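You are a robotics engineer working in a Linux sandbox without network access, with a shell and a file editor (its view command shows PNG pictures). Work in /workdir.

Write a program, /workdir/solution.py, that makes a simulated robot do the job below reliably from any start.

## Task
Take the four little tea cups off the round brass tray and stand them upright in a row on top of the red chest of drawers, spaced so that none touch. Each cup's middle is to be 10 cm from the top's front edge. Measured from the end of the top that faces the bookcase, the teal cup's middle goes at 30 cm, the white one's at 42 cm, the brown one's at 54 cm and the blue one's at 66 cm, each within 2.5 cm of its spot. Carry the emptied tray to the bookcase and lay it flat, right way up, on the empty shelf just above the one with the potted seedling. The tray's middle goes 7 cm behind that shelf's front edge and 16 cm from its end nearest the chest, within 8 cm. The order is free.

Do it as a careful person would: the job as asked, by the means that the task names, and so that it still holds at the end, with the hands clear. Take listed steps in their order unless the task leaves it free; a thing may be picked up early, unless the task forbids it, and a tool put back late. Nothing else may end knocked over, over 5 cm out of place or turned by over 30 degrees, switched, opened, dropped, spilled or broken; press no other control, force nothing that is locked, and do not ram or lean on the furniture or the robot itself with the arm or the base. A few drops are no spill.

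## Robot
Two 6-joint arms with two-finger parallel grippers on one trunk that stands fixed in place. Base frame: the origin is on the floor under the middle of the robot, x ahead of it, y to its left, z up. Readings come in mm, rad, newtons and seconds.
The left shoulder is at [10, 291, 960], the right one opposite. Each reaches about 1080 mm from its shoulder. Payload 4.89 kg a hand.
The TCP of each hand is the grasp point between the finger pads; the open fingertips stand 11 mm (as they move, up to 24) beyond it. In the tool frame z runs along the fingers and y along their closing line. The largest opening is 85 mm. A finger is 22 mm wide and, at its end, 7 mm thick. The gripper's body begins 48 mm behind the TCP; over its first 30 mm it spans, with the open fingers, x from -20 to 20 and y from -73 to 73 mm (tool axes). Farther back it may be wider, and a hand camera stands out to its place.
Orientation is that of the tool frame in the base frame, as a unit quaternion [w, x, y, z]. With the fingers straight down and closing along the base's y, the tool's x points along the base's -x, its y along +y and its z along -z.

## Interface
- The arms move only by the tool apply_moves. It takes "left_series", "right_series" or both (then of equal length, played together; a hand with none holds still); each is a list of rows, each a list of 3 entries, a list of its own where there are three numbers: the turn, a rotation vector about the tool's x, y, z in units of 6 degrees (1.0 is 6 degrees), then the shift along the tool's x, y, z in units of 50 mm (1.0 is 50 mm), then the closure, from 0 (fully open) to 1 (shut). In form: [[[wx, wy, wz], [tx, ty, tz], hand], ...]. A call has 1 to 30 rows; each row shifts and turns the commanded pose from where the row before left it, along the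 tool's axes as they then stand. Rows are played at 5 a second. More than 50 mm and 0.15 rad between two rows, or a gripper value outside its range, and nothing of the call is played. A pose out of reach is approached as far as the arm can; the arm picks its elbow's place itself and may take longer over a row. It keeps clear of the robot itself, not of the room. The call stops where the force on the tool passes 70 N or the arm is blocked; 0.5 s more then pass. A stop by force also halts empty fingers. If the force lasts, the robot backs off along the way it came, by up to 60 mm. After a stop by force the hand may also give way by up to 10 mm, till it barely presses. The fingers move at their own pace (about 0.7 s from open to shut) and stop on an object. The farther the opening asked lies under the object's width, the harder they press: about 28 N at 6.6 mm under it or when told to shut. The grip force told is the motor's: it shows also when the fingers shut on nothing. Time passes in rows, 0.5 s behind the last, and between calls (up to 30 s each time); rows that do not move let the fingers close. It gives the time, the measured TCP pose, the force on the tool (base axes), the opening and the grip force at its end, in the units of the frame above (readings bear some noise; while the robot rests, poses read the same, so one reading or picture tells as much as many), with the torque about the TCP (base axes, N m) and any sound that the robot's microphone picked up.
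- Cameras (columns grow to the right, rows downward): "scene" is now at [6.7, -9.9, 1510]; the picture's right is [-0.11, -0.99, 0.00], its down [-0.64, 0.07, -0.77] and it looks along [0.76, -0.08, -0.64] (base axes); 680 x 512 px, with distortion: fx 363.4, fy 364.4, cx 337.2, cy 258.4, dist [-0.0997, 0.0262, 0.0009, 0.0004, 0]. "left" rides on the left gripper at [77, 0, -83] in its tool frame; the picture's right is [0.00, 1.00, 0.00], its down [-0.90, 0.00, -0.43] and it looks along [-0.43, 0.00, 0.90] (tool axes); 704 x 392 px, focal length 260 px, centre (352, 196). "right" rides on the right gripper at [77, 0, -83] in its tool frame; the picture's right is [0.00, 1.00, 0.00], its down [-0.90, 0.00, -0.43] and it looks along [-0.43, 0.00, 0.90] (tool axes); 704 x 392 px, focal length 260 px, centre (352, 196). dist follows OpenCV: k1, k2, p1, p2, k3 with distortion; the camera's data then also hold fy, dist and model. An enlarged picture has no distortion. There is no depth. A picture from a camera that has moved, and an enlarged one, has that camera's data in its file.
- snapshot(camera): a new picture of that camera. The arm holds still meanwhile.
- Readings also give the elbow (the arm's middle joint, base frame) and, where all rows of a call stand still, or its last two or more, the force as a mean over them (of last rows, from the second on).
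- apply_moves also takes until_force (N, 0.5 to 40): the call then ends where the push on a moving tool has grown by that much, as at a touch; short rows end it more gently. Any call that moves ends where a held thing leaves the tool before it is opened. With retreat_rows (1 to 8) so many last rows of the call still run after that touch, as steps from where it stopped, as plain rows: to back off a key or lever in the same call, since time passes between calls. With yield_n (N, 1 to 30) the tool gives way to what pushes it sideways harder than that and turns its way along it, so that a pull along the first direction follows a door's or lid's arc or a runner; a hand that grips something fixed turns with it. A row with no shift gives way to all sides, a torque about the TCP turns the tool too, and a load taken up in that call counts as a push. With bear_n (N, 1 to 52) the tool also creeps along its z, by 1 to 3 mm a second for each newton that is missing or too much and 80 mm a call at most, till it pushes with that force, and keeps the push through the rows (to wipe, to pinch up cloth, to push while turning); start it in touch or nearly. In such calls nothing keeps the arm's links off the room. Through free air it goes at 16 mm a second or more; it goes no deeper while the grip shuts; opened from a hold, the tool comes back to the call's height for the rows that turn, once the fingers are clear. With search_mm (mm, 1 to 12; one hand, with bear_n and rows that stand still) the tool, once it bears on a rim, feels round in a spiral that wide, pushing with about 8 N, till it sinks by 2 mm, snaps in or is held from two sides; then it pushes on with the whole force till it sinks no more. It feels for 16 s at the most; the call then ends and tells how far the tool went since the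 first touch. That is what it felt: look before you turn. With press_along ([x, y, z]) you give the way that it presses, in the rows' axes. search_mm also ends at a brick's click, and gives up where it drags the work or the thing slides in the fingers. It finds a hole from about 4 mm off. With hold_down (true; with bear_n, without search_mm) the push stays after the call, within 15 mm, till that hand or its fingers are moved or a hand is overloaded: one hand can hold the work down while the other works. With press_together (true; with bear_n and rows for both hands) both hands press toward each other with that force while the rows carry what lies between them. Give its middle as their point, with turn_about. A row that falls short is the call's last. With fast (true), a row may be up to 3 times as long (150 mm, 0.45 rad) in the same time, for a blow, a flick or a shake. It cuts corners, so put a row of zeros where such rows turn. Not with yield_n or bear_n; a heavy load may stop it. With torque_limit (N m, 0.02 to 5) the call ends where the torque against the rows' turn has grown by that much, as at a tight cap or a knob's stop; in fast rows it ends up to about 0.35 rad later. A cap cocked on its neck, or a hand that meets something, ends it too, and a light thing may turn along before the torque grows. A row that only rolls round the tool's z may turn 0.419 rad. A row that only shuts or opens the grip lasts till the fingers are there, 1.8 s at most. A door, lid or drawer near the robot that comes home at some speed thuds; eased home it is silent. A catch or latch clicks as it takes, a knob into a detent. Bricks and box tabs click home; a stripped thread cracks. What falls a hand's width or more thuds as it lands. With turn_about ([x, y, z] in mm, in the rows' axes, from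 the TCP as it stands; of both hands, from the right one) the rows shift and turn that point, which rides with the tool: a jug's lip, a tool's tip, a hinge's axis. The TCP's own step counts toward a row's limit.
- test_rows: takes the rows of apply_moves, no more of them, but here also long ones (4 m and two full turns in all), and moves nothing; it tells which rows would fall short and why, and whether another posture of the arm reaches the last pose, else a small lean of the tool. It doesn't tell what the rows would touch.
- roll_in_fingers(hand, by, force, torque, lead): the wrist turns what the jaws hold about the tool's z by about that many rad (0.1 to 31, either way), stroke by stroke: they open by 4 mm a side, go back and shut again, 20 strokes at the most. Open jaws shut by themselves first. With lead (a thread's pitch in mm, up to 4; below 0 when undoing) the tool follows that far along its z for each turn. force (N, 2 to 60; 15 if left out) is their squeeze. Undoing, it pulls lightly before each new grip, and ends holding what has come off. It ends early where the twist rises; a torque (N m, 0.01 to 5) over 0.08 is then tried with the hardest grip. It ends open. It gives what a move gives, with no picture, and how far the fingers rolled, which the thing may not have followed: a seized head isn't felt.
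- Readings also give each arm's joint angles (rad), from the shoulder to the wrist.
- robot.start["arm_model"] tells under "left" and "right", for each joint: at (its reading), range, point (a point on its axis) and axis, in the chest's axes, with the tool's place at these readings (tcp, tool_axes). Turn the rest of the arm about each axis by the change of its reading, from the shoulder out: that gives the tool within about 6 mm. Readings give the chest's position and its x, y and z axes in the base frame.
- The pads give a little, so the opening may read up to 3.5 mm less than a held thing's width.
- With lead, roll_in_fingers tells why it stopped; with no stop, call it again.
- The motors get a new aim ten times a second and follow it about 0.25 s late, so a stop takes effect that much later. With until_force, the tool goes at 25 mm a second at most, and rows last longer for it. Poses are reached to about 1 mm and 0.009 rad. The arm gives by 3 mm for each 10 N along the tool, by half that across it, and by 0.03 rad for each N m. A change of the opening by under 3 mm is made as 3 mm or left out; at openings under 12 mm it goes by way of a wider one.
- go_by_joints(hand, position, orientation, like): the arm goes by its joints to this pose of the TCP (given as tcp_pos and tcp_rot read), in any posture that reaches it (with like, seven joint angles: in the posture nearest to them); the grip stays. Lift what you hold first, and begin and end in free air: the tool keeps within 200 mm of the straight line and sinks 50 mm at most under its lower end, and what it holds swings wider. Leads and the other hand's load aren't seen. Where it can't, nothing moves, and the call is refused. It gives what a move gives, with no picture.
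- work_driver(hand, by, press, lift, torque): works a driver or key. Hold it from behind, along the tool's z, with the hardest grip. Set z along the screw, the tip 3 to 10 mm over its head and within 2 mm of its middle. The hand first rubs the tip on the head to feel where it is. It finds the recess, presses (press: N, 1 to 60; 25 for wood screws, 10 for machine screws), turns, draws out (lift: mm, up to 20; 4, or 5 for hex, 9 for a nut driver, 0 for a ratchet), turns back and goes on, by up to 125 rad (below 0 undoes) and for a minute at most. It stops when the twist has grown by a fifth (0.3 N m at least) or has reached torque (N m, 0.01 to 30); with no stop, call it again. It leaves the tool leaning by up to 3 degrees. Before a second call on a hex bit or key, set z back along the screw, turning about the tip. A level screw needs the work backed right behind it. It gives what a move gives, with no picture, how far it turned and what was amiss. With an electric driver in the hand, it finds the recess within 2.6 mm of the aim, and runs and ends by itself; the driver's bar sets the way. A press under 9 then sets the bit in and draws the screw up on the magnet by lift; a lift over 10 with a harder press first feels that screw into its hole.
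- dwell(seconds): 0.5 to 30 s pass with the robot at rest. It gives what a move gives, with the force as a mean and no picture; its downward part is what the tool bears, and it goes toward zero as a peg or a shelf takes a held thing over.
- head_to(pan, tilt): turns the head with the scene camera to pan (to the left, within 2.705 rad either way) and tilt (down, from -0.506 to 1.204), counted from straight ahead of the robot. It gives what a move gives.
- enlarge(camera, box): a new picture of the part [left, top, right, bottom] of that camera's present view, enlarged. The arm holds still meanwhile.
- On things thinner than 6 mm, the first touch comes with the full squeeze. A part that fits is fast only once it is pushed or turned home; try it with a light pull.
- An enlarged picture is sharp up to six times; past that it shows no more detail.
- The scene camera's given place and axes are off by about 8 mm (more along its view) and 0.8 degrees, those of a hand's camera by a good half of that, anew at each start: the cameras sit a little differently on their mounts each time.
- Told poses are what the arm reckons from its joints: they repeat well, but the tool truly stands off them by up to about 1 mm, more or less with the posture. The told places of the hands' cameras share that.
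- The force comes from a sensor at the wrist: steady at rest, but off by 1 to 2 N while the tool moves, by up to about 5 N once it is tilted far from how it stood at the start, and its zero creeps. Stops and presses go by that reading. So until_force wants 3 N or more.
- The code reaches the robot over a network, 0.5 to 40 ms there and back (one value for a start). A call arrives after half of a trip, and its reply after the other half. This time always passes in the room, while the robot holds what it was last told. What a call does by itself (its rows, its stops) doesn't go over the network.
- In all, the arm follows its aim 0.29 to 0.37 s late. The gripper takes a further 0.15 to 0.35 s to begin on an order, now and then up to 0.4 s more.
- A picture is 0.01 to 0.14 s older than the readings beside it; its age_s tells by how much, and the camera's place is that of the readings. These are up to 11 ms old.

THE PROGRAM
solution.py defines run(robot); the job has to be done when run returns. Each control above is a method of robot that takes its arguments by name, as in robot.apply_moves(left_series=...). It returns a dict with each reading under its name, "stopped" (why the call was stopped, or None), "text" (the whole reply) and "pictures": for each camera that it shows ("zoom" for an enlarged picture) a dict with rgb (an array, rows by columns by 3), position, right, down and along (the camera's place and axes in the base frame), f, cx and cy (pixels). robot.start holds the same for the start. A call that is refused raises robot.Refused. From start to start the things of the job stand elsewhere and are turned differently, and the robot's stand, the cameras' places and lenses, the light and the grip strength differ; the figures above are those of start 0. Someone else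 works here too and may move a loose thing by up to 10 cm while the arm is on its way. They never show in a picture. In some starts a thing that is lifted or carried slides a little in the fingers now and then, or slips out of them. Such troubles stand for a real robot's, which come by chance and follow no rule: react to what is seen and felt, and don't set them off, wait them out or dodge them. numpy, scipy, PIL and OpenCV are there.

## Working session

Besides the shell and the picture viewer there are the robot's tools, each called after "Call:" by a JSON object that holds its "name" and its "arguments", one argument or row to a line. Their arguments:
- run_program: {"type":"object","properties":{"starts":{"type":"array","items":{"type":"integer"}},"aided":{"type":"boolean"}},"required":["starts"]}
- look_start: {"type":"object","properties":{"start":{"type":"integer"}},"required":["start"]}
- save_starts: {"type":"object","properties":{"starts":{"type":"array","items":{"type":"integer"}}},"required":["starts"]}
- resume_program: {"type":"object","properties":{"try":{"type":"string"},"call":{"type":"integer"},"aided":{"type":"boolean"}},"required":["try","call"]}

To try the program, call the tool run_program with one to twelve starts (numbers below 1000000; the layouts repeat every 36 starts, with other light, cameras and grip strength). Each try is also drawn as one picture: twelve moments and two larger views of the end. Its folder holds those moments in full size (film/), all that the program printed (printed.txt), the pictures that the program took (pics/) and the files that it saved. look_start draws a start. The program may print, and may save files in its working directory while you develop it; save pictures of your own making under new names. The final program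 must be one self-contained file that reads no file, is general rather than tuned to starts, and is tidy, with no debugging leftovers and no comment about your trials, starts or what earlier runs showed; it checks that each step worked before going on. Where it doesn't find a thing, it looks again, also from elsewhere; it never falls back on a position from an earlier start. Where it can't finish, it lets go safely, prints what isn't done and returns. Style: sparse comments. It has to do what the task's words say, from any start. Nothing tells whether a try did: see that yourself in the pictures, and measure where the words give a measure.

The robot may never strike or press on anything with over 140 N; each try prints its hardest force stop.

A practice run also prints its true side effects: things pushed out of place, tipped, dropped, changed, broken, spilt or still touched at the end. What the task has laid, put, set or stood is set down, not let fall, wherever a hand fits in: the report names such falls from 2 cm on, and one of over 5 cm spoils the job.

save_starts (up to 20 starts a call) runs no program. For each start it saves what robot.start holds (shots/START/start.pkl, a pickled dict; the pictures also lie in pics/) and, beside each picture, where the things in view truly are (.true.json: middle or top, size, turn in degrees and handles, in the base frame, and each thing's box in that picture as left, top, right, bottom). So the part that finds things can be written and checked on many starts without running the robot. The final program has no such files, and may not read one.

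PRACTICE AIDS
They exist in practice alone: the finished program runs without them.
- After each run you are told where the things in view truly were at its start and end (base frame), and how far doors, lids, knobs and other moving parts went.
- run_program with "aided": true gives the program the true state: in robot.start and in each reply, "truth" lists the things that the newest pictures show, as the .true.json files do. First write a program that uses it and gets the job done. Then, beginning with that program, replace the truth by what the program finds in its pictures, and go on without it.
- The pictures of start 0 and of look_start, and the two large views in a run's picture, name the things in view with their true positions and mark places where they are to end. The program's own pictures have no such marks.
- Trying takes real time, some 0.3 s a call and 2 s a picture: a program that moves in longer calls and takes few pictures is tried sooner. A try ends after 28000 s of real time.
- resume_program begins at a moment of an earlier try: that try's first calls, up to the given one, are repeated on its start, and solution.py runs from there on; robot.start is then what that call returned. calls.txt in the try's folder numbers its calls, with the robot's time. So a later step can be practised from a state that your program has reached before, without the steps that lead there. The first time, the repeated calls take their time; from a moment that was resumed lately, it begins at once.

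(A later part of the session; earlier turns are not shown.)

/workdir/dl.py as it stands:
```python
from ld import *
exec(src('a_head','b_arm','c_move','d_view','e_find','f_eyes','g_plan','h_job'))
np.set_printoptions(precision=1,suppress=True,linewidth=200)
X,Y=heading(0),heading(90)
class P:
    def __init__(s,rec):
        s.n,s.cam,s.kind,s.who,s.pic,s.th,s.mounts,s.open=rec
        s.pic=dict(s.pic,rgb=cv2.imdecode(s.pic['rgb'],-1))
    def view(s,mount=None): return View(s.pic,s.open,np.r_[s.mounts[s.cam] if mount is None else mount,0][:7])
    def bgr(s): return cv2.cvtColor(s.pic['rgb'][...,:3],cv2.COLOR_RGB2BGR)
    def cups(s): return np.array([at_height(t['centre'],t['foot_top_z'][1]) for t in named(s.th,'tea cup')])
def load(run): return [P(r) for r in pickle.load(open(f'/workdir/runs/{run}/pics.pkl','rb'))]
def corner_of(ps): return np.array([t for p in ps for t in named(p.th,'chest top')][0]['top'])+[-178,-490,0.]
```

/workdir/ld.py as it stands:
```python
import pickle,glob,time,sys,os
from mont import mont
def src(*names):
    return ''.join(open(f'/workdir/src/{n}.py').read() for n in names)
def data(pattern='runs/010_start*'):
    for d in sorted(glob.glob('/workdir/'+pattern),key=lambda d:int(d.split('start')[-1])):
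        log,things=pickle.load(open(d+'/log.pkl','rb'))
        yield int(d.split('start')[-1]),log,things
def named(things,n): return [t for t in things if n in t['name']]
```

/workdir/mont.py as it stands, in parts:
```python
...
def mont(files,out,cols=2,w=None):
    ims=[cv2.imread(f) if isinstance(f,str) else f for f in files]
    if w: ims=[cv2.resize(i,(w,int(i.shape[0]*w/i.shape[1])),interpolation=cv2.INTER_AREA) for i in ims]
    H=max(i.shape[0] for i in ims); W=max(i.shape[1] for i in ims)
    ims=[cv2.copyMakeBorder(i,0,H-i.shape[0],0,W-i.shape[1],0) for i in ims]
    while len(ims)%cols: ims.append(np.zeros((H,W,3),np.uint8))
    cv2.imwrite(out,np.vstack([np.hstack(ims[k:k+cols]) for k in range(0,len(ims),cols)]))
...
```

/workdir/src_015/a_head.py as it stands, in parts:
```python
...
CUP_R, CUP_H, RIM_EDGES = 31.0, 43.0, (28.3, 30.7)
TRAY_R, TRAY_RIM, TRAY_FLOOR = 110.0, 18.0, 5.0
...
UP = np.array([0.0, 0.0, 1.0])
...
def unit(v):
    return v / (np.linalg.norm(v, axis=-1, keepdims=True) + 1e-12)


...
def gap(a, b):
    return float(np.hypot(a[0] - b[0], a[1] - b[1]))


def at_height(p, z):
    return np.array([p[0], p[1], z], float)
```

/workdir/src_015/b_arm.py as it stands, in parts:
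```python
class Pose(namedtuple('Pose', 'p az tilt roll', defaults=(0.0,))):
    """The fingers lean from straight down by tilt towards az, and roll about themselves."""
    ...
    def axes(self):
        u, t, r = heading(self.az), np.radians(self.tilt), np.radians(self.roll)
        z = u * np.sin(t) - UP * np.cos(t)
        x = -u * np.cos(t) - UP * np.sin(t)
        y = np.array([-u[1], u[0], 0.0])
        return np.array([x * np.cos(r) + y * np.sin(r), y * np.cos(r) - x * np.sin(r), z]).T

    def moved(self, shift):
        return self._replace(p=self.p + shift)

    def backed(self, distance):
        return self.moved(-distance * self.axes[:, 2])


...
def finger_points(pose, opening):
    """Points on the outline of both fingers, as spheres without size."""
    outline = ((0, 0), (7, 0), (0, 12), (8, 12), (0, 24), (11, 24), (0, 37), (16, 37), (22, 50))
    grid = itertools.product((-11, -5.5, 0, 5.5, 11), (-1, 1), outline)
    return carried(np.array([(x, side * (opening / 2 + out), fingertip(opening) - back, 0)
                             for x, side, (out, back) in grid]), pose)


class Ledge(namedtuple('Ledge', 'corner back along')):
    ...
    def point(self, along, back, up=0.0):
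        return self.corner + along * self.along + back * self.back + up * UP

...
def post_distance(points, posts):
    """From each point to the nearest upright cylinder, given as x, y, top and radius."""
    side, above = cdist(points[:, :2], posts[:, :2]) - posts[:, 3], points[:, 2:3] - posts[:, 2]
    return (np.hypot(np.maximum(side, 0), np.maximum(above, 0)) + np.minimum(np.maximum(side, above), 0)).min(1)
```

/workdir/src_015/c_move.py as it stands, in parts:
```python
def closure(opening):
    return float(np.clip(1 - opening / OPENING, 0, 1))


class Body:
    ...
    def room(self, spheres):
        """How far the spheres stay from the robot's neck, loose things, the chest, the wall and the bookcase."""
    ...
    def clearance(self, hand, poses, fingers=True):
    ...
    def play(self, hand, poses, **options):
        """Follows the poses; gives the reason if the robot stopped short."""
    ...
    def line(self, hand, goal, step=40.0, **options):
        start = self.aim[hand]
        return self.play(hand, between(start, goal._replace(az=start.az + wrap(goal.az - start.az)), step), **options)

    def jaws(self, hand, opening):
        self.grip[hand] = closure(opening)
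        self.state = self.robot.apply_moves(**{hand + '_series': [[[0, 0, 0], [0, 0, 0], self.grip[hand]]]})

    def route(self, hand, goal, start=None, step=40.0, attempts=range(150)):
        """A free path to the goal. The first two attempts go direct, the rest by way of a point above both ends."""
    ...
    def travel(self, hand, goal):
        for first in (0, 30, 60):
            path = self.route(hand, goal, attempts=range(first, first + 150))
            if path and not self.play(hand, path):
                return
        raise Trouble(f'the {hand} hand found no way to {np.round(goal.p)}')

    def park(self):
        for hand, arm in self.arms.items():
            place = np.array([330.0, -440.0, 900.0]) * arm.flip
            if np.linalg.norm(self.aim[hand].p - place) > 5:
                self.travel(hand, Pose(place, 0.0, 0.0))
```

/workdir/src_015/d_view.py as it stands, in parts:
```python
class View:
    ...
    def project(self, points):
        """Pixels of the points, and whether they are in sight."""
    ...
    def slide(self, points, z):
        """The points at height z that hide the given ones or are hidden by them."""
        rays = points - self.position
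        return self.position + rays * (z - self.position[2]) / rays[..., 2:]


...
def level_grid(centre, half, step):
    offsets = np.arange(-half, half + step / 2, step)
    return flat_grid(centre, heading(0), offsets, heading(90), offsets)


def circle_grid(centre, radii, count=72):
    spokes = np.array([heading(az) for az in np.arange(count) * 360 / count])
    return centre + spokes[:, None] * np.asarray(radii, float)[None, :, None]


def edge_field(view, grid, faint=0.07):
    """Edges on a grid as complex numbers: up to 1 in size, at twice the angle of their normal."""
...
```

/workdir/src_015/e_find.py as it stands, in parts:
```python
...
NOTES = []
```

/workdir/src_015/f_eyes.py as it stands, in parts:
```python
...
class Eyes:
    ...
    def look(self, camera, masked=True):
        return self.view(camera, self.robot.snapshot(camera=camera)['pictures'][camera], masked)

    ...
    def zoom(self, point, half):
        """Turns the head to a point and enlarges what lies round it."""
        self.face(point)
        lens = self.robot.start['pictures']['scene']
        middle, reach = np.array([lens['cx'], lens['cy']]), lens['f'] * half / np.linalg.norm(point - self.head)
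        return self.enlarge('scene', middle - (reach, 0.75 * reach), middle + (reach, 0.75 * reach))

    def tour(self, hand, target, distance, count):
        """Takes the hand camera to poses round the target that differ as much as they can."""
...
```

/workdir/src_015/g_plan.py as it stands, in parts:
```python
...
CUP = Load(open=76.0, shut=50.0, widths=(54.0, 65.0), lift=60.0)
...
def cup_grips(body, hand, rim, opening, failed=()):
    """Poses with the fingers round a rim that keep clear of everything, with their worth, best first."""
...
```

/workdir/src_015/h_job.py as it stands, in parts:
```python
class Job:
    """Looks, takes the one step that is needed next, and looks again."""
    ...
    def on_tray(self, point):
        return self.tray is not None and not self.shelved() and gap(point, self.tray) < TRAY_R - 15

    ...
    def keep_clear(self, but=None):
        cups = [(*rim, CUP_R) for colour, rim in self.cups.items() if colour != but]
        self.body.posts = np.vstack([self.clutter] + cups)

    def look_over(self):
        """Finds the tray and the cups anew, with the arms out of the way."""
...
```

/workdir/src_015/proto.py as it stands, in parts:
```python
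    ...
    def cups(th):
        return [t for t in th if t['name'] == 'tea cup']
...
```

View /workdir/runs/016_start14/film.png

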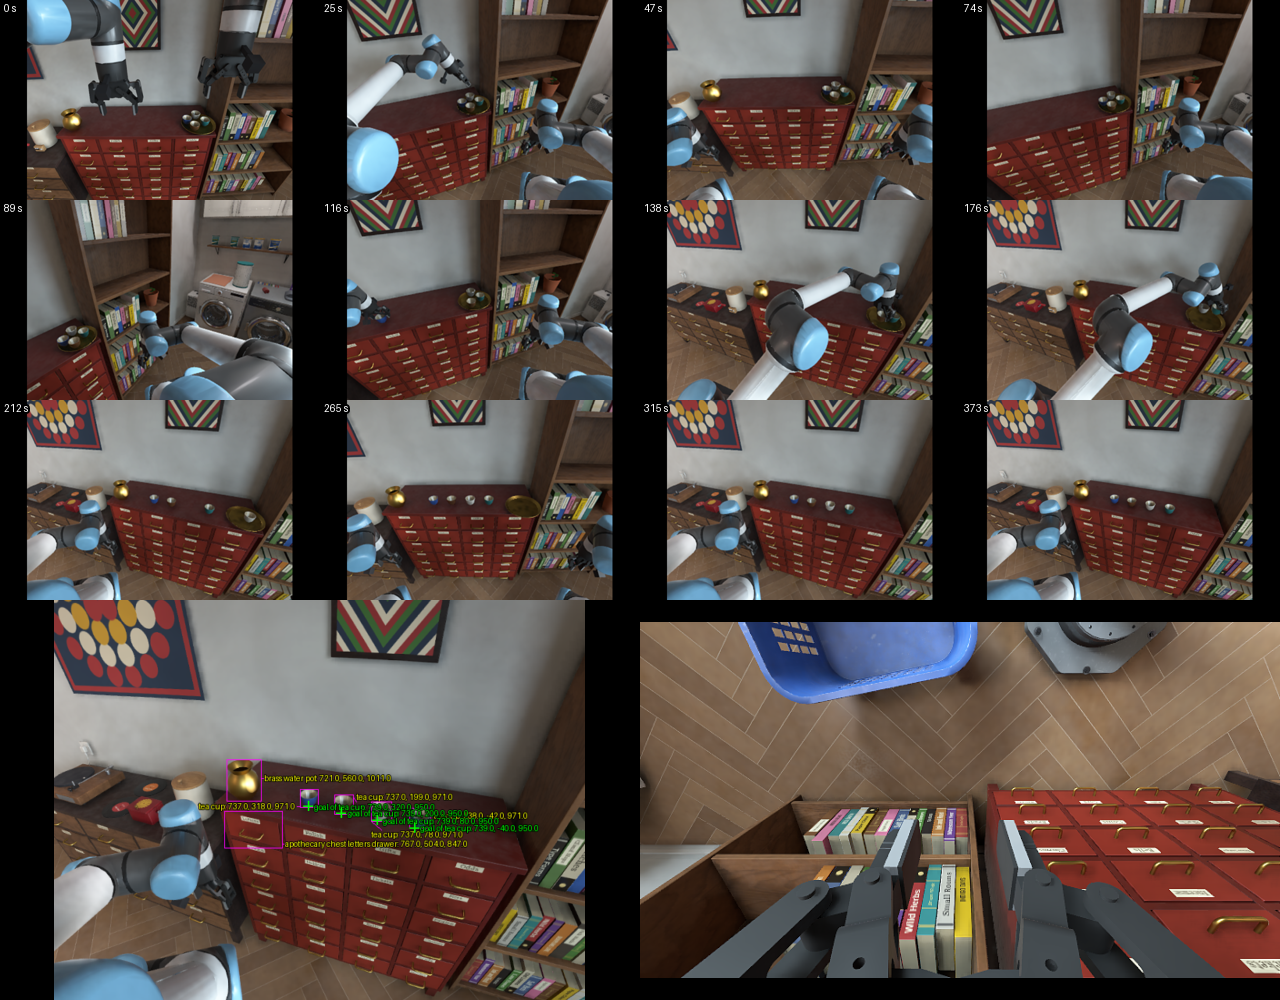

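```bash
cd /workdir && cat > src/z_tip.py <<'EOF'


def tip_cup(job, colour, where, rng):
    """Dev only: lays a cup on its side."""
    body, hand = job.body, 'left'
    job.keep_clear(but=colour)
    picks = cup_grips(body, hand, Pose(job.cups[colour], 0, 0), CUP.open) if 'fallen' in vars(job) else cup_grips(body, hand, job.cups[colour], CUP.open)
    picks = [p for w, p in picks if w > picks[0][0] - 5]
    floor = body.chest.corner[2] + (TRAY_FLOOR if job.on_tray(where) else 0)
    for _ in range(400):
        pick = picks[rng.integers(len(picks))]
        drop = Pose(at_height(where, floor + 31), pick.az + rng.uniform(-170, 170), pick.tilt + rng.choice([-66, 66])).backed(-5)
        high = lambda p: p._replace(p=at_height(p.p, floor + 110))
        if (abs(drop.tilt) < 70 and body.room(finger_points(drop, 76)) > 0 and body.clearance(hand, [drop, high(drop)], fingers=False) > 10
                and body.route(hand, high(drop), high(pick), 25, range(2)) and body.route(hand, pick.moved(90 * UP))):
            break
    else:
        print('no tip', colour); return
    body.grip[hand] = closure(CUP.open)
    body.travel(hand, pick.moved(90 * UP))
    body.line(hand, pick.moved(30 * UP)); body.line(hand, pick, 6, until_force=5)
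    body.jaws(hand, 50)
    body.line(hand, high(pick), 8)
    body.play(hand, body.route(hand, high(drop), high(pick), 25, range(2)))
    body.line(hand, drop.moved(15 * UP), 10)
    body.line(hand, drop.moved(-8 * UP), 2.5, until_force=4)
    body.jaws(hand, 76)
    body.line(hand, high(drop), 15)
    print('tipped', colour, np.round(where), round(drop.az), round(drop.tilt), pick.tilt)
EOF
cat > src/z_inj_data.py <<'EOF'


def step_inj(self):
    rng = np.random.default_rng(int(self.robot.start['pictures']['scene']['rgb'].sum()))
    self.look_over()
    chest = self.body.chest
    order = ['white', 'teal', 'blue', 'brown']
    rng.shuffle(order)
    for k, colour in enumerate(order):
        where = [chest.point(620, 120), chest.point(400, 110), self.cups[colour] * 0.7 + 0.3 * self.tray, None][k]
        if where is None:
            break
        tip_cup(self, colour, where, rng)
        self.cups[colour] = at_height(where, chest.corner[2] + 62)
        self.keep_clear()
        for _ in self.eyes.tour('left', at_height(where, chest.corner[2] + 25) + [*rng.uniform(-50, 50, 2), 0], 300, 4):
            self.eyes.look('left')
        self.body.park()
        self.eyes.zoom(at_height(where, chest.corner[2] + 25), 200)
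    return False
Job.step = step_inj
def shelf_inj(self):
    pass
Job.survey_shelf = shelf_inj
EOF
sh mk.sh a_head.py b_arm.py c_move.py d_view.py e_find.py f_eyes.py g_plan.py h_job.py z_dev.py z_tip.py z_inj_data.py && sed -i "s/^    after('survey_shelf'.*/    pass/" solution.py && python3 -c "import ast;ast.parse(open('solution.py').read())"
```

```text
(no output)
```

Call:
{"name": "run_program", "arguments": {
  "starts": [5,7,8,9],
  "aided": true
}}

```text
start 5: the program ran to its end; ended at 222 s after 101 calls; force stops 0; side effects: cup tipped; cup tipped; cup tipped; cup doesn't lie flat; cup doesn't lie flat; cup doesn't lie flat; picture: runs/017_start5/film.png
truly, at the start (base frame, mm): tea cup middle [739.0, -63.0, 976.0], turned -75.0 degrees; apothecary chest top top [767.0, 350.0, 950.0], turned -90.0 degrees; tea cup middle [712.0, 7.0, 976.0], turned -75.0 degrees; tea cup middle [664.0, -105.0, 976.0], turned -75.0 degrees; tea cup middle [633.0, -25.0, 976.0], turned -75.0 degrees; offering tray middle [669.0, -36.0, 959.0], turned -75.0 degrees; bookcase fourth shelf top [792.0, -590.0, 1140.0], turned -90.0 degrees
truly, at the end (base frame, mm): tea cup middle [726.0, 484.0, 975.0], turned 129.0 degrees; apothecary chest top top [767.0, 350.0, 950.0], turned -90.0 degrees; tea cup middle [717.0, 3.0, 980.0], turned -70.0 degrees; tea cup middle [715.0, 244.0, 975.0], turned 178.0 degrees; tea cup middle [633.0, -25.0, 976.0], turned -75.0 degrees; offering tray middle [669.0, -36.0, 959.0], turned -75.0 degrees; bookcase fourth shelf top [792.0, -590.0, 1140.0], turned -90.0 degrees; apothecary chest polish drawer middle [717.0, 468.0, 847.0], slid to 0.0 (shut 0.0, open 230.0); apothecary chest holders drawer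 middle [717.0, 468.0, 708.0], slid to 0.0 (shut 0.0, open 230.0); book middle [766.0, -395.0, 904.0], turned 0.0 degrees; book middle [768.0, -478.0, 896.0], turned 0.0 degrees; book middle [763.0, -517.0, 923.0], turned 0.0 degrees; apothecary chest gifts drawer middle [717.0, 232.0, 847.0], slid to 0.0 (shut 0.0, open 230.0); book middle [779.0, -434.0, 896.0], turned 0.0 degrees
truly, parts that move: apothecary chest polish drawer slides from 0 (shut) to 230 (open) mm: 0 at the start, 0 to 0 on the way, 0 at the end; apothecary chest holders drawer slides from 0 (shut) to 230 (open) mm: 0 at the start, 0 to 0 on the way, 0 at the end; apothecary chest gifts drawer slides from 0 (shut) to 230 (open) mm: 0 at the start, 0 to 0 on the way, 0 at the end; apothecary chest odds drawer slides from 0 (shut) to 230 (open) mm: 0 at the start, 0 to 0 on the way, 0 at the end; apothecary chest keys drawer slides from 0 (shut) to 230 (open) mm: 0 at the start, 0 to 0 on the way, 0 at the end; apothecary chest tickets drawer slides from 0 (shut) to 230 (open) mm: 0 at the start, 0 to 0 on the way, 0 at the end; apothecary chest letters drawer slides from 0 (shut) to 230 (open) mm: 0 at the start, 0 to 0 on the way, 0 at the end; apothecary chest cones drawer slides from 0 (shut) to 230 (open) mm: 0 at the start, 0 to 0 on the way, 0 at the end
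tipped blue [706. 476. 950.] -178 -54 12
tipped white [698. 256. 950.] -223 -44 22
tipped brown [699.  -7. 983.] -149 -44 22
Not done: the teal cup is not on its spot; the white cup is not on its spot; the brown cup is not on its spot; the blue cup is not on its spot; the tray is not on its shelf

start 7: the program ran to its end; ended at 216 s after 103 calls; force stops 0; side effects: cup tipped; cup doesn't lie flat; picture: runs/017_start7/film.png
truly, at the start (base frame, mm): tea cup middle [725.0, -146.0, 976.0], turned 169.0 degrees; apothecary chest top top [867.0, 300.0, 950.0], turned -90.0 degrees; tea cup middle [799.0, -151.0, 976.0], turned 170.0 degrees; tea cup middle [719.0, -60.0, 976.0], turned 170.0 degrees; tea cup middle [805.0, -65.0, 976.0], turned 170.0 degrees; offering tray middle [779.0, -94.0, 959.0], turned 170.0 degrees; bookcase fourth shelf top [892.0, -640.0, 1140.0], turned -90.0 degrees
truly, at the end (base frame, mm): tea cup middle [844.0, 223.0, 971.0], turned 99.0 degrees; apothecary chest top top [867.0, 300.0, 950.0], turned -90.0 degrees; tea cup middle [855.0, 432.0, 971.0], turned 39.0 degrees; tea cup middle [756.0, -59.0, 980.0], turned 164.0 degrees; tea cup middle [810.0, -64.0, 976.0], turned 166.0 degrees; offering tray middle [779.0, -94.0, 959.0], turned 170.0 degrees; bookcase fourth shelf top [892.0, -640.0, 1140.0], turned -90.0 degrees
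truly, parts that move: apothecary chest odds drawer slides from 0 (shut) to 230 (open) mm: 0 at the start, 0 to 0 on the way, 0 at the end; apothecary chest gifts drawer slides from 0 (shut) to 230 (open) mm: 0 at the start, 0 to 0 on the way, 0 at the end; apothecary chest keys drawer slides from 0 (shut) to 230 (open) mm: 0 at the start, 0 to 0 on the way, 0 at the end; apothecary chest tickets drawer slides from 0 (shut) to 230 (open) mm: 0 at the start, 0 to 0 on the way, 0 at the end; apothecary chest polish drawer slides from 0 (shut) to 230 (open) mm: 0 at the start, 0 to 0 on the way, 0 at the end; apothecary chest letters drawer slides from 0 (shut) to 230 (open) mm: 0 at the start, 0 to 0 on the way, 0 at the end; apothecary chest holders drawer slides from 0 (shut) to 230 (open) mm: 0 at the start, 0 to 0 on the way, 0 at the end; apothecary chest cones drawer slides from 0 (shut) to 230 (open) mm: 0 at the start, 0 to 0 on the way, 0 at the end
tipped brown [806. 428. 950.] 8 31 -35
tipped blue [797. 208. 950.] -161 -44 22
tipped white [737. -70. 984.] 25 66 0
Not done: the teal cup is not on its spot; the white cup is not on its spot; the brown cup is not on its spot; the blue cup is not on its spot; the tray is not on its shelf

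start 8: the program ran to its end; ended at 204 s after 98 calls; force stops 0; side effects: cup tipped; cup tipped; cup doesn't lie flat; cup doesn't lie flat; picture: runs/017_start8/film.png
truly, at the start (base frame, mm): tea cup middle [596.0, -26.0, 976.0], turned 90.0 degrees; apothecary chest top top [767.0, 300.0, 950.0], turned -90.0 degrees; tea cup middle [605.0, -100.0, 976.0], turned 90.0 degrees; tea cup middle [680.0, -5.0, 976.0], turned 90.0 degrees; tea cup middle [690.0, -90.0, 976.0], turned 90.0 degrees; offering tray middle [657.0, -70.0, 959.0], turned 90.0 degrees; bookcase fourth shelf top [792.0, -640.0, 1140.0], turned -90.0 degrees
truly, at the end (base frame, mm): tea cup middle [661.0, -42.0, 976.0], turned 2.0 degrees; apothecary chest top top [767.0, 300.0, 950.0], turned -90.0 degrees; tea cup middle [685.0, 188.0, 975.0], turned -180.0 degrees; tea cup middle [724.0, 440.0, 975.0], turned 68.0 degrees; tea cup middle [692.0, -92.0, 976.0], turned 87.0 degrees; offering tray middle [657.0, -70.0, 959.0], turned 90.0 degrees; bookcase fourth shelf top [792.0, -640.0, 1140.0], turned -90.0 degrees; apothecary chest polish drawer middle [717.0, 418.0, 847.0], slid to 0.0 (shut 0.0, open 230.0); apothecary chest holders drawer middle [717.0, 418.0, 708.0], slid to 0.0 (shut 0.0, open 230.0); book middle [766.0, -445.0, 904.0], turned 0.0 degrees; book middle [764.0, -364.0, 910.0], turned 0.0 degrees; apothecary chest letters drawer middle [716.0, 654.0, 847.0], slid to 0.0 (shut 0.0, open 230.0); book middle [768.0, -528.0, 896.0], turned 0.0 degrees
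truly, parts that move: apothecary chest polish drawer slides from 0 (shut) to 230 (open) mm: 0 at the start, 0 to 0 on the way, 0 at the end; apothecary chest holders drawer slides from 0 (shut) to 230 (open) mm: 0 at the start, 0 to 0 on the way, 0 at the end; apothecary chest letters drawer slides from 0 (shut) to 230 (open) mm: 0 at the start, 0 to 0 on the way, 0 at the end; apothecary chest odds drawer slides from 0 (shut) to 230 (open) mm: 0 at the start, 0 to 0 on the way, 0 at the end; apothecary chest gifts drawer slides from 0 (shut) to 230 (open) mm: 0 at the start, 0 to 0 on the way, 0 at the end; apothecary chest keys drawer slides from 0 (shut) to 230 (open) mm: 0 at the start, 0 to 0 on the way, 0 at the end; apothecary chest tickets drawer slides from 0 (shut) to 230 (open) mm: 0 at the start, 0 to 0 on the way, 0 at the end; apothecary chest resins drawer slides from 0 (shut) to 230 (open) mm: 0 at the start, 0 to 0 on the way, 0 at the end
tipped white [702. 429. 950.] -138 -66 0
tipped brown [694. 209. 950.] 50 -54 12
tipped blue [614. -39. 983.] -12 66 0
Not done: the teal cup is not on its spot; the white cup is not on its spot; the brown cup is not on its spot; the blue cup is not on its spot; the tray is not on its shelf

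start 9: the program ran to its end; ended at 217 s after 99 calls; force stops 0; side effects: cup tipped; cup tipped; cup tipped; cup doesn't lie flat; cup doesn't lie flat; cup doesn't lie flat; picture: runs/017_start9/film.png
truly, at the start (base frame, mm): tea cup middle [675.0, -50.0, 976.0], turned 81.0 degrees; apothecary chest top top [817.0, 300.0, 950.0], turned -90.0 degrees; tea cup middle [673.0, -125.0, 976.0], turned 82.0 degrees; tea cup middle [761.0, -42.0, 976.0], turned 82.0 degrees; tea cup middle [758.0, -127.0, 976.0], turned 82.0 degrees; offering tray middle [729.0, -103.0, 959.0], turned 82.0 degrees; bookcase fourth shelf top [842.0, -640.0, 1140.0], turned -90.0 degrees
truly, at the end (base frame, mm): tea cup middle [686.0, -87.0, 980.0], turned 6.0 degrees; apothecary chest top top [817.0, 300.0, 950.0], turned -90.0 degrees; tea cup middle [670.0, -139.0, 976.0], turned 82.0 degrees; tea cup middle [748.0, 184.0, 975.0], turned 153.0 degrees; tea cup middle [760.0, 450.0, 975.0], turned 2.0 degrees; offering tray middle [729.0, -103.0, 959.0], turned 82.0 degrees; bookcase fourth shelf top [842.0, -640.0, 1140.0], turned -90.0 degrees; apothecary chest polish drawer middle [767.0, 418.0, 847.0], slid to 0.0 (shut 0.0, open 230.0)
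truly, parts that move: apothecary chest polish drawer slides from 0 (shut) to 230 (open) mm: 0 at the start, 0 to 0 on the way, 0 at the end; apothecary chest odds drawer slides from 0 (shut) to 230 (open) mm: 0 at the start, 0 to 0 on the way, 0 at the end; apothecary chest gifts drawer slides from 0 (shut) to 230 (open) mm: 0 at the start, 0 to 0 on the way, 0 at the end; apothecary chest keys drawer slides from 0 (shut) to 230 (open) mm: 0 at the start, 0 to 0 on the way, 0 at the end; apothecary chest tickets drawer slides from 0 (shut) to 230 (open) mm: 0 at the start, 0 to 0 on the way, 0 at the end; apothecary chest letters drawer slides from 0 (shut) to 230 (open) mm: 0 at the start, 0 to 0 on the way, 0 at the end; apothecary chest holders drawer slides from 0 (shut) to 230 (open) mm: 0 at the start, 0 to 0 on the way, 0 at the end; apothecary chest cones drawer slides from 0 (shut) to 230 (open) mm: 0 at the start, 0 to 0 on the way, 0 at the end
tipped teal [757. 429. 950.] -98 -44 22
tipped white [747. 209. 950.] 76 -44 22
tipped blue [691. -66. 983.] 69 -54 12
Not done: the teal cup is not on its spot; the white cup is not on its spot; the brown cup is not on its spot; the blue cup is not on its spot; the tray is not on its shelf
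```

```bash
cd /workdir && cat > t30.py <<'EOF'
from dl import *
ims=[]
for s in (5,9):
    ps=load(f'017_start{s}')
    sel=[p for p in ps if 'step_inj' in p.who]
    print(s,[(p.n,p.cam) for p in sel])
    ims+= [sel[i].bgr() for i in (0,2,4,10,12,14)]
for t in sel[-1].th+sel[-2].th:
    if t['name']=='tea cup': print(t)
mont(ims,'pics/m.png',3,w=520)
EOF
python3 t30.py
```

```text
5 [(47, 'left'), (49, 'left'), (51, 'left'), (53, 'left'), (57, 'scene'), (71, 'left'), (73, 'left'), (75, 'left'), (77, 'left'), (80, 'scene'), (92, 'left'), (94, 'left'), (96, 'left'), (98, 'left'), (101, 'scene')]
9 [(47, 'left'), (49, 'left'), (51, 'left'), (53, 'left'), (56, 'scene'), (68, 'left'), (70, 'left'), (72, 'left'), (74, 'left'), (77, 'scene'), (90, 'left'), (92, 'left'), (94, 'left'), (96, 'left'), (99, 'scene')]
{'name': 'tea cup', 'centre': [686.0, -87.0, 980.0], 'size': [62.0, 62.0, 43.0], 'yaw': 6.0, 'tilt': 81, 'foot_top_z': [936.0, 1023.0]}
{'name': 'tea cup', 'centre': [670.0, -139.0, 976.0], 'size': [62.0, 62.0, 43.0], 'yaw': 82.0, 'tilt': 0, 'foot_top_z': [955.0, 998.0]}
{'name': 'tea cup', 'centre': [748.0, 184.0, 975.0], 'size': [62.0, 62.0, 43.0], 'yaw': 153.0, 'tilt': 55, 'foot_top_z': [933.0, 1017.0]}
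{'name': 'tea cup', 'centre': [760.0, 450.0, 975.0], 'size': [62.0, 62.0, 43.0], 'yaw': 2.0, 'tilt': 63, 'foot_top_z': [929.0, 1020.0]}
{'name': 'tea cup', 'centre': [686.0, -87.0, 980.0], 'size': [62.0, 62.0, 43.0], 'yaw': 6.0, 'tilt': 81, 'foot_top_z': [936.0, 1023.0]}
{'name': 'tea cup', 'centre': [670.0, -139.0, 976.0], 'size': [62.0, 62.0, 43.0], 'yaw': 82.0, 'tilt': 0, 'foot_top_z': [955.0, 998.0]}
{'name': 'tea cup', 'centre': [748.0, 184.0, 975.0], 'size': [62.0, 62.0, 43.0], 'yaw': 153.0, 'tilt': 55, 'foot_top_z': [933.0, 1017.0]}
{'name': 'tea cup', 'centre': [760.0, 450.0, 975.0], 'size': [62.0, 62.0, 43.0], 'yaw': 2.0, 'tilt': 63, 'foot_top_z': [929.0, 1020.0]}
```

View /workdir/pics/m.png

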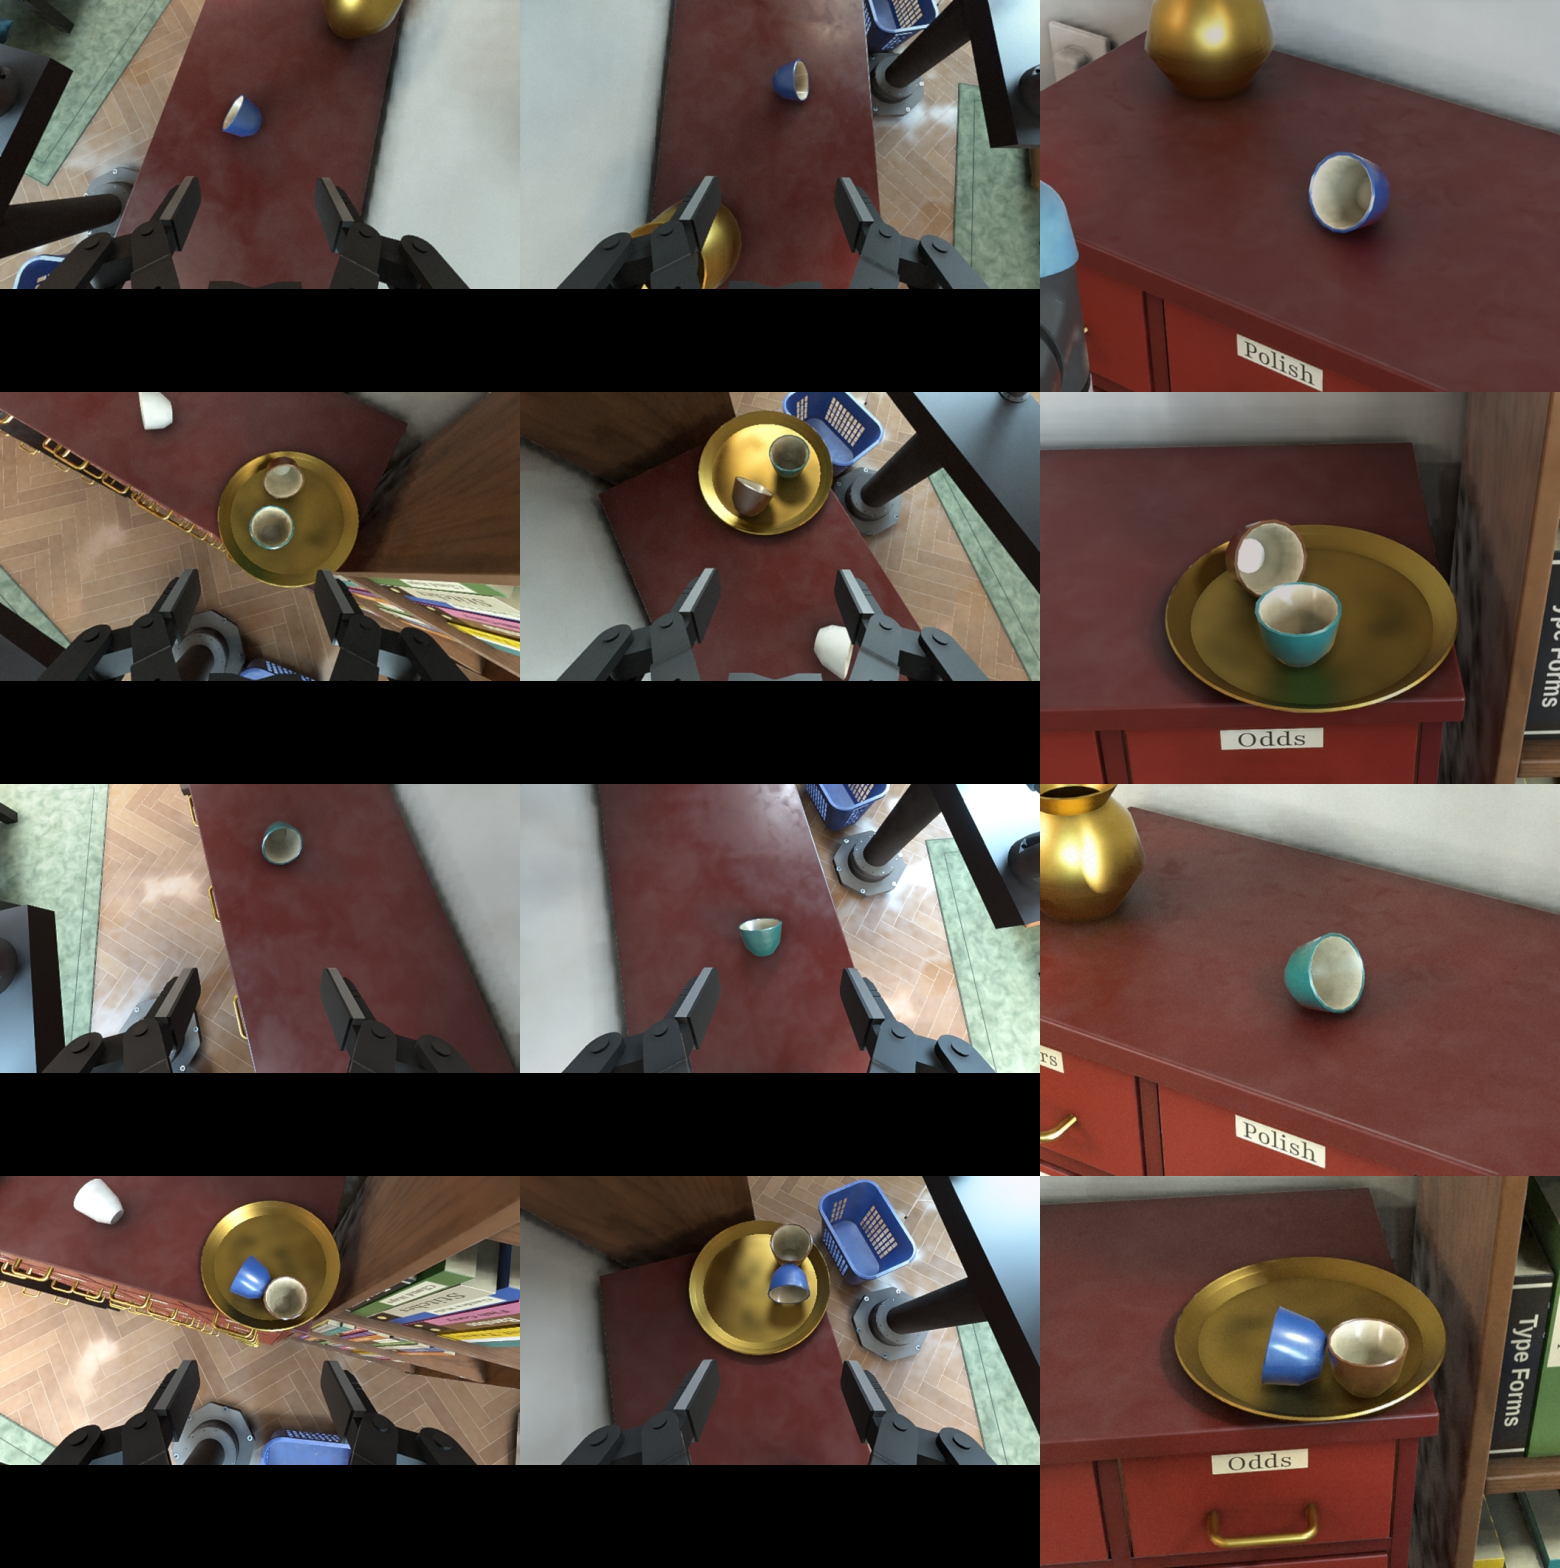

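```bash
cd /workdir && cat > src/x_fallen.py <<'EOF'
def find_fallen(views, floor, others):
    """A cup near a point, however it leans, as the pose of fingers that point into it at its rim."""
    grid, ring = level_grid(floor + 35 * UP, 210, 1.5), circle_grid(np.zeros(3), [np.mean(RIM_EDGES)], 24)[:, 0]
    fields = [edge_field(view, grid) for view in views]

    def support(cup):
        total = count = 0
        for view, field in zip(views, fields):
            cells = (view.slide(cup.p[..., None, :] + ring @ cup.axes.T, grid[0, 0, 2]) - grid[0, 0])[..., :2] / 1.5
            way = (np.roll(cells, 1, -2) - np.roll(cells, -1, -2)) @ [1, 1j]
            edges = ndimage.map_coordinates(field, np.moveaxis(cells, -1, 0), order=1)
            facing = np.clip(2 * unit(cup.p - view.position) @ cup.axes[:, 2], 0, 1)
            total, count = total - facing * np.mean(np.real(edges * np.conj(way) / way), -1), count + facing
        return total / (count + 0.7)

    places = level_grid(floor + 25 * UP, 130, 5.0).reshape(-1, 3)
    places = places[post_distance(places, others) > 18]
    guesses = []
    for az, tilt in itertools.product(range(-180, 180, 20), (10, 35, 55, 68, 82)):
        cups = Pose(places, az, tilt).backed(CUP_H / 2)
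        votes = support(cups)
        guesses.append((votes.max(), *cups.p[votes.argmax()], az, tilt))
    fits = [minimize(lambda x: -support(Pose(x[:3], x[3], x[4])), guess[1:], method='Nelder-Mead',
                     options={'initial_simplex': guess[1:] + np.eye(6, 5) * (3, 3, 3, 8, 8), 'xatol': 0.2})
            for guess in sorted(guesses)[-6:]]
    best = min(fits, key=lambda fit: fit.fun)
    NOTES.append([round(-f.fun, 2) for f in fits])
    return Pose(best.x[:3], best.x[3], best.x[4]), -best.fun
EOF
cat > t31.py <<'EOF'
from dl import *
from scipy.optimize import minimize
import time
exec(src('x_fallen'))
for s in (5,7,8,9):
    ps=load(f'017_start{s}')
    sel=[p for p in ps if 'step_inj' in p.who]
    groups=[];g=[]
    for p in sel:
        g.append(p)
        if p.cam=='scene': groups.append(g); g=[]
    for k,g in enumerate(groups):
        v=g[-1].view()
        cups=named(g[-1].th,'tea cup')
        t=min(cups,key=lambda t:np.linalg.norm(v.project(np.array(t['centre']))[0]-v.middle))
        c=np.array(t['centre'])
        oth=np.array([[*o['centre'][:2],2000,31] for o in cups if o is not t]+[[0,0,0,0]],float)
        t0=time.time()
        cup,sc=find_fallen([p.view() for p in g],at_height(c,950+(5 if k==2 else 0))+[23,-31,0],oth)
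        print(s,k,len(g),'tilts',[named(p.th,'tea cup') and min(named(p.th,'tea cup'),key=lambda o:gap(o['centre'],c))['tilt'] for p in g],'fit',round(cup.tilt),round(cup.az),'err',cup.backed(-21.5).p-c,'score',round(sc,2),NOTES[-1],round(time.time()-t0,1))
        cup,sc=find_fallen([p.view() for p in g],at_height(c,950+(5 if k==2 else 0))+[23,-31,0],np.vstack([oth,[*c[:2],2000,31]]))
        print('      without',round(sc,2),cup.p-c,round(cup.tilt))
EOF
python3 t31.py
```

```text
5 0 5 tilts [63, 63, 63, 63, 63] fit 60 -8 err [-0.1  0.1 -1.8] score 0.78 [np.float64(0.77), np.float64(0.77), np.float64(0.78), np.float64(0.78), np.float64(0.78), np.float64(0.78)] 3.9
      without 0.2 [-27.9  12.   -6.7] 90
5 1 5 tilts [63, 63, 63, 63, 63] fit 63 -45 err [-0.   0.4 -1.5] score 0.74 [np.float64(0.55), np.float64(0.74), np.float64(0.52), np.float64(0.46), np.float64(0.74), np.float64(0.74)] 3.5
      without 0.24 [ -87.6 -156.    12.5] 53
5 2 5 tilts [0, 0, 0, 0, 0] fit 4 -125 err [-0.4 -0.8 -0.4] score 0.77 [np.float64(0.76), np.float64(0.76), np.float64(0.77), np.float64(0.76), np.float64(0.76), np.float64(0.77)] 3.2
      without 0.39 [132.9  -7.1   7. ] 61
7 0 5 tilts [0, 0, 0, 0, 0] fit 1 -11 err [ 0.2 -0.5  0.7] score 0.76 [np.float64(0.76), np.float64(0.75), np.float64(0.76), np.float64(0.76), np.float64(0.76), np.float64(0.76)] 3.1
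      without 0.39 [21.8  8.6  5.6] 111
7 1 5 tilts [0, 0, 0, 0, 0] fit 1 -109 err [2.6 0.5 0.2] score 0.81 [np.float64(0.79), np.float64(0.8), np.float64(0.81), np.float64(0.81), np.float64(0.79), np.float64(0.81)] 3.4
      without 0.16 [ 154.4 -151.8   23.8] 35
7 2 5 tilts [63, 63, 63, 63, 63] fit 59 24 err [0.6 0.1 0. ] score 0.73 [np.float64(0.5), np.float64(0.73), np.float64(0.73), np.float64(0.73), np.float64(0.73), np.float64(0.73)] 3.0
      without 0.37 [  26.2 -124.     4.2] 41
8 0 5 tilts [55, 55, 55, 55, 55] fit 53 49 err [-1.1 -0.7  2.7] score 0.76 [np.float64(0.75), np.float64(0.75), np.float64(0.73), np.float64(0.76), np.float64(0.76), np.float64(0.76)] 3.4
      without 0.4 [-12.3 -28.3 -33.5] 83
8 1 5 tilts [63, 63, 63, 63, 63] fit 63 -139 err [0.6 0.2 0.3] score 0.68 [np.float64(0.45), np.float64(0.37), np.float64(0.45), np.float64(0.37), np.float64(0.68), np.float64(0.68)] 3.2
      without 0.19 [ -71.6 -159.4   18.4] 34
8 2 5 tilts [0, 0, 0, 0, 0] fit 1 132 err [0.5 2.9 0.8] score 0.76 [np.float64(0.76), np.float64(0.76), np.float64(0.76), np.float64(0.76), np.float64(0.75), np.float64(0.76)] 3.1
      without 0.35 [49.7 60.2 12.1] 74
9 0 5 tilts [63, 63, 63, 63, 63] fit 61 78 err [-0.2  0.8  1.6] score 0.78 [np.float64(0.58), np.float64(0.78), np.float64(0.58), np.float64(0.78), np.float64(0.77), np.float64(0.78)] 3.3
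      without 0.21 [ -0.8 -26.   -0.3] 84
9 1 5 tilts [55, 55, 55, 55, 55] fit 54 -110 err [-0.4  2.2 -1.5] score 0.67 [np.float64(0.52), np.float64(0.44), np.float64(0.47), np.float64(0.48), np.float64(0.67), np.float64(0.67)] 3.3
      without 0.26 [ -63.3 -180.3    5.1] 70
9 2 5 tilts [81, 81, 81, 81, 81] fit 80 -105 err [-0.3 -0.5  0.7] score 0.63 [np.float64(0.41), np.float64(0.52), np.float64(0.41), np.float64(0.51), np.float64(0.52), np.float64(0.63)] 3.0
      without 0.36 [ -57.5 -160.2    8.4] 75
```

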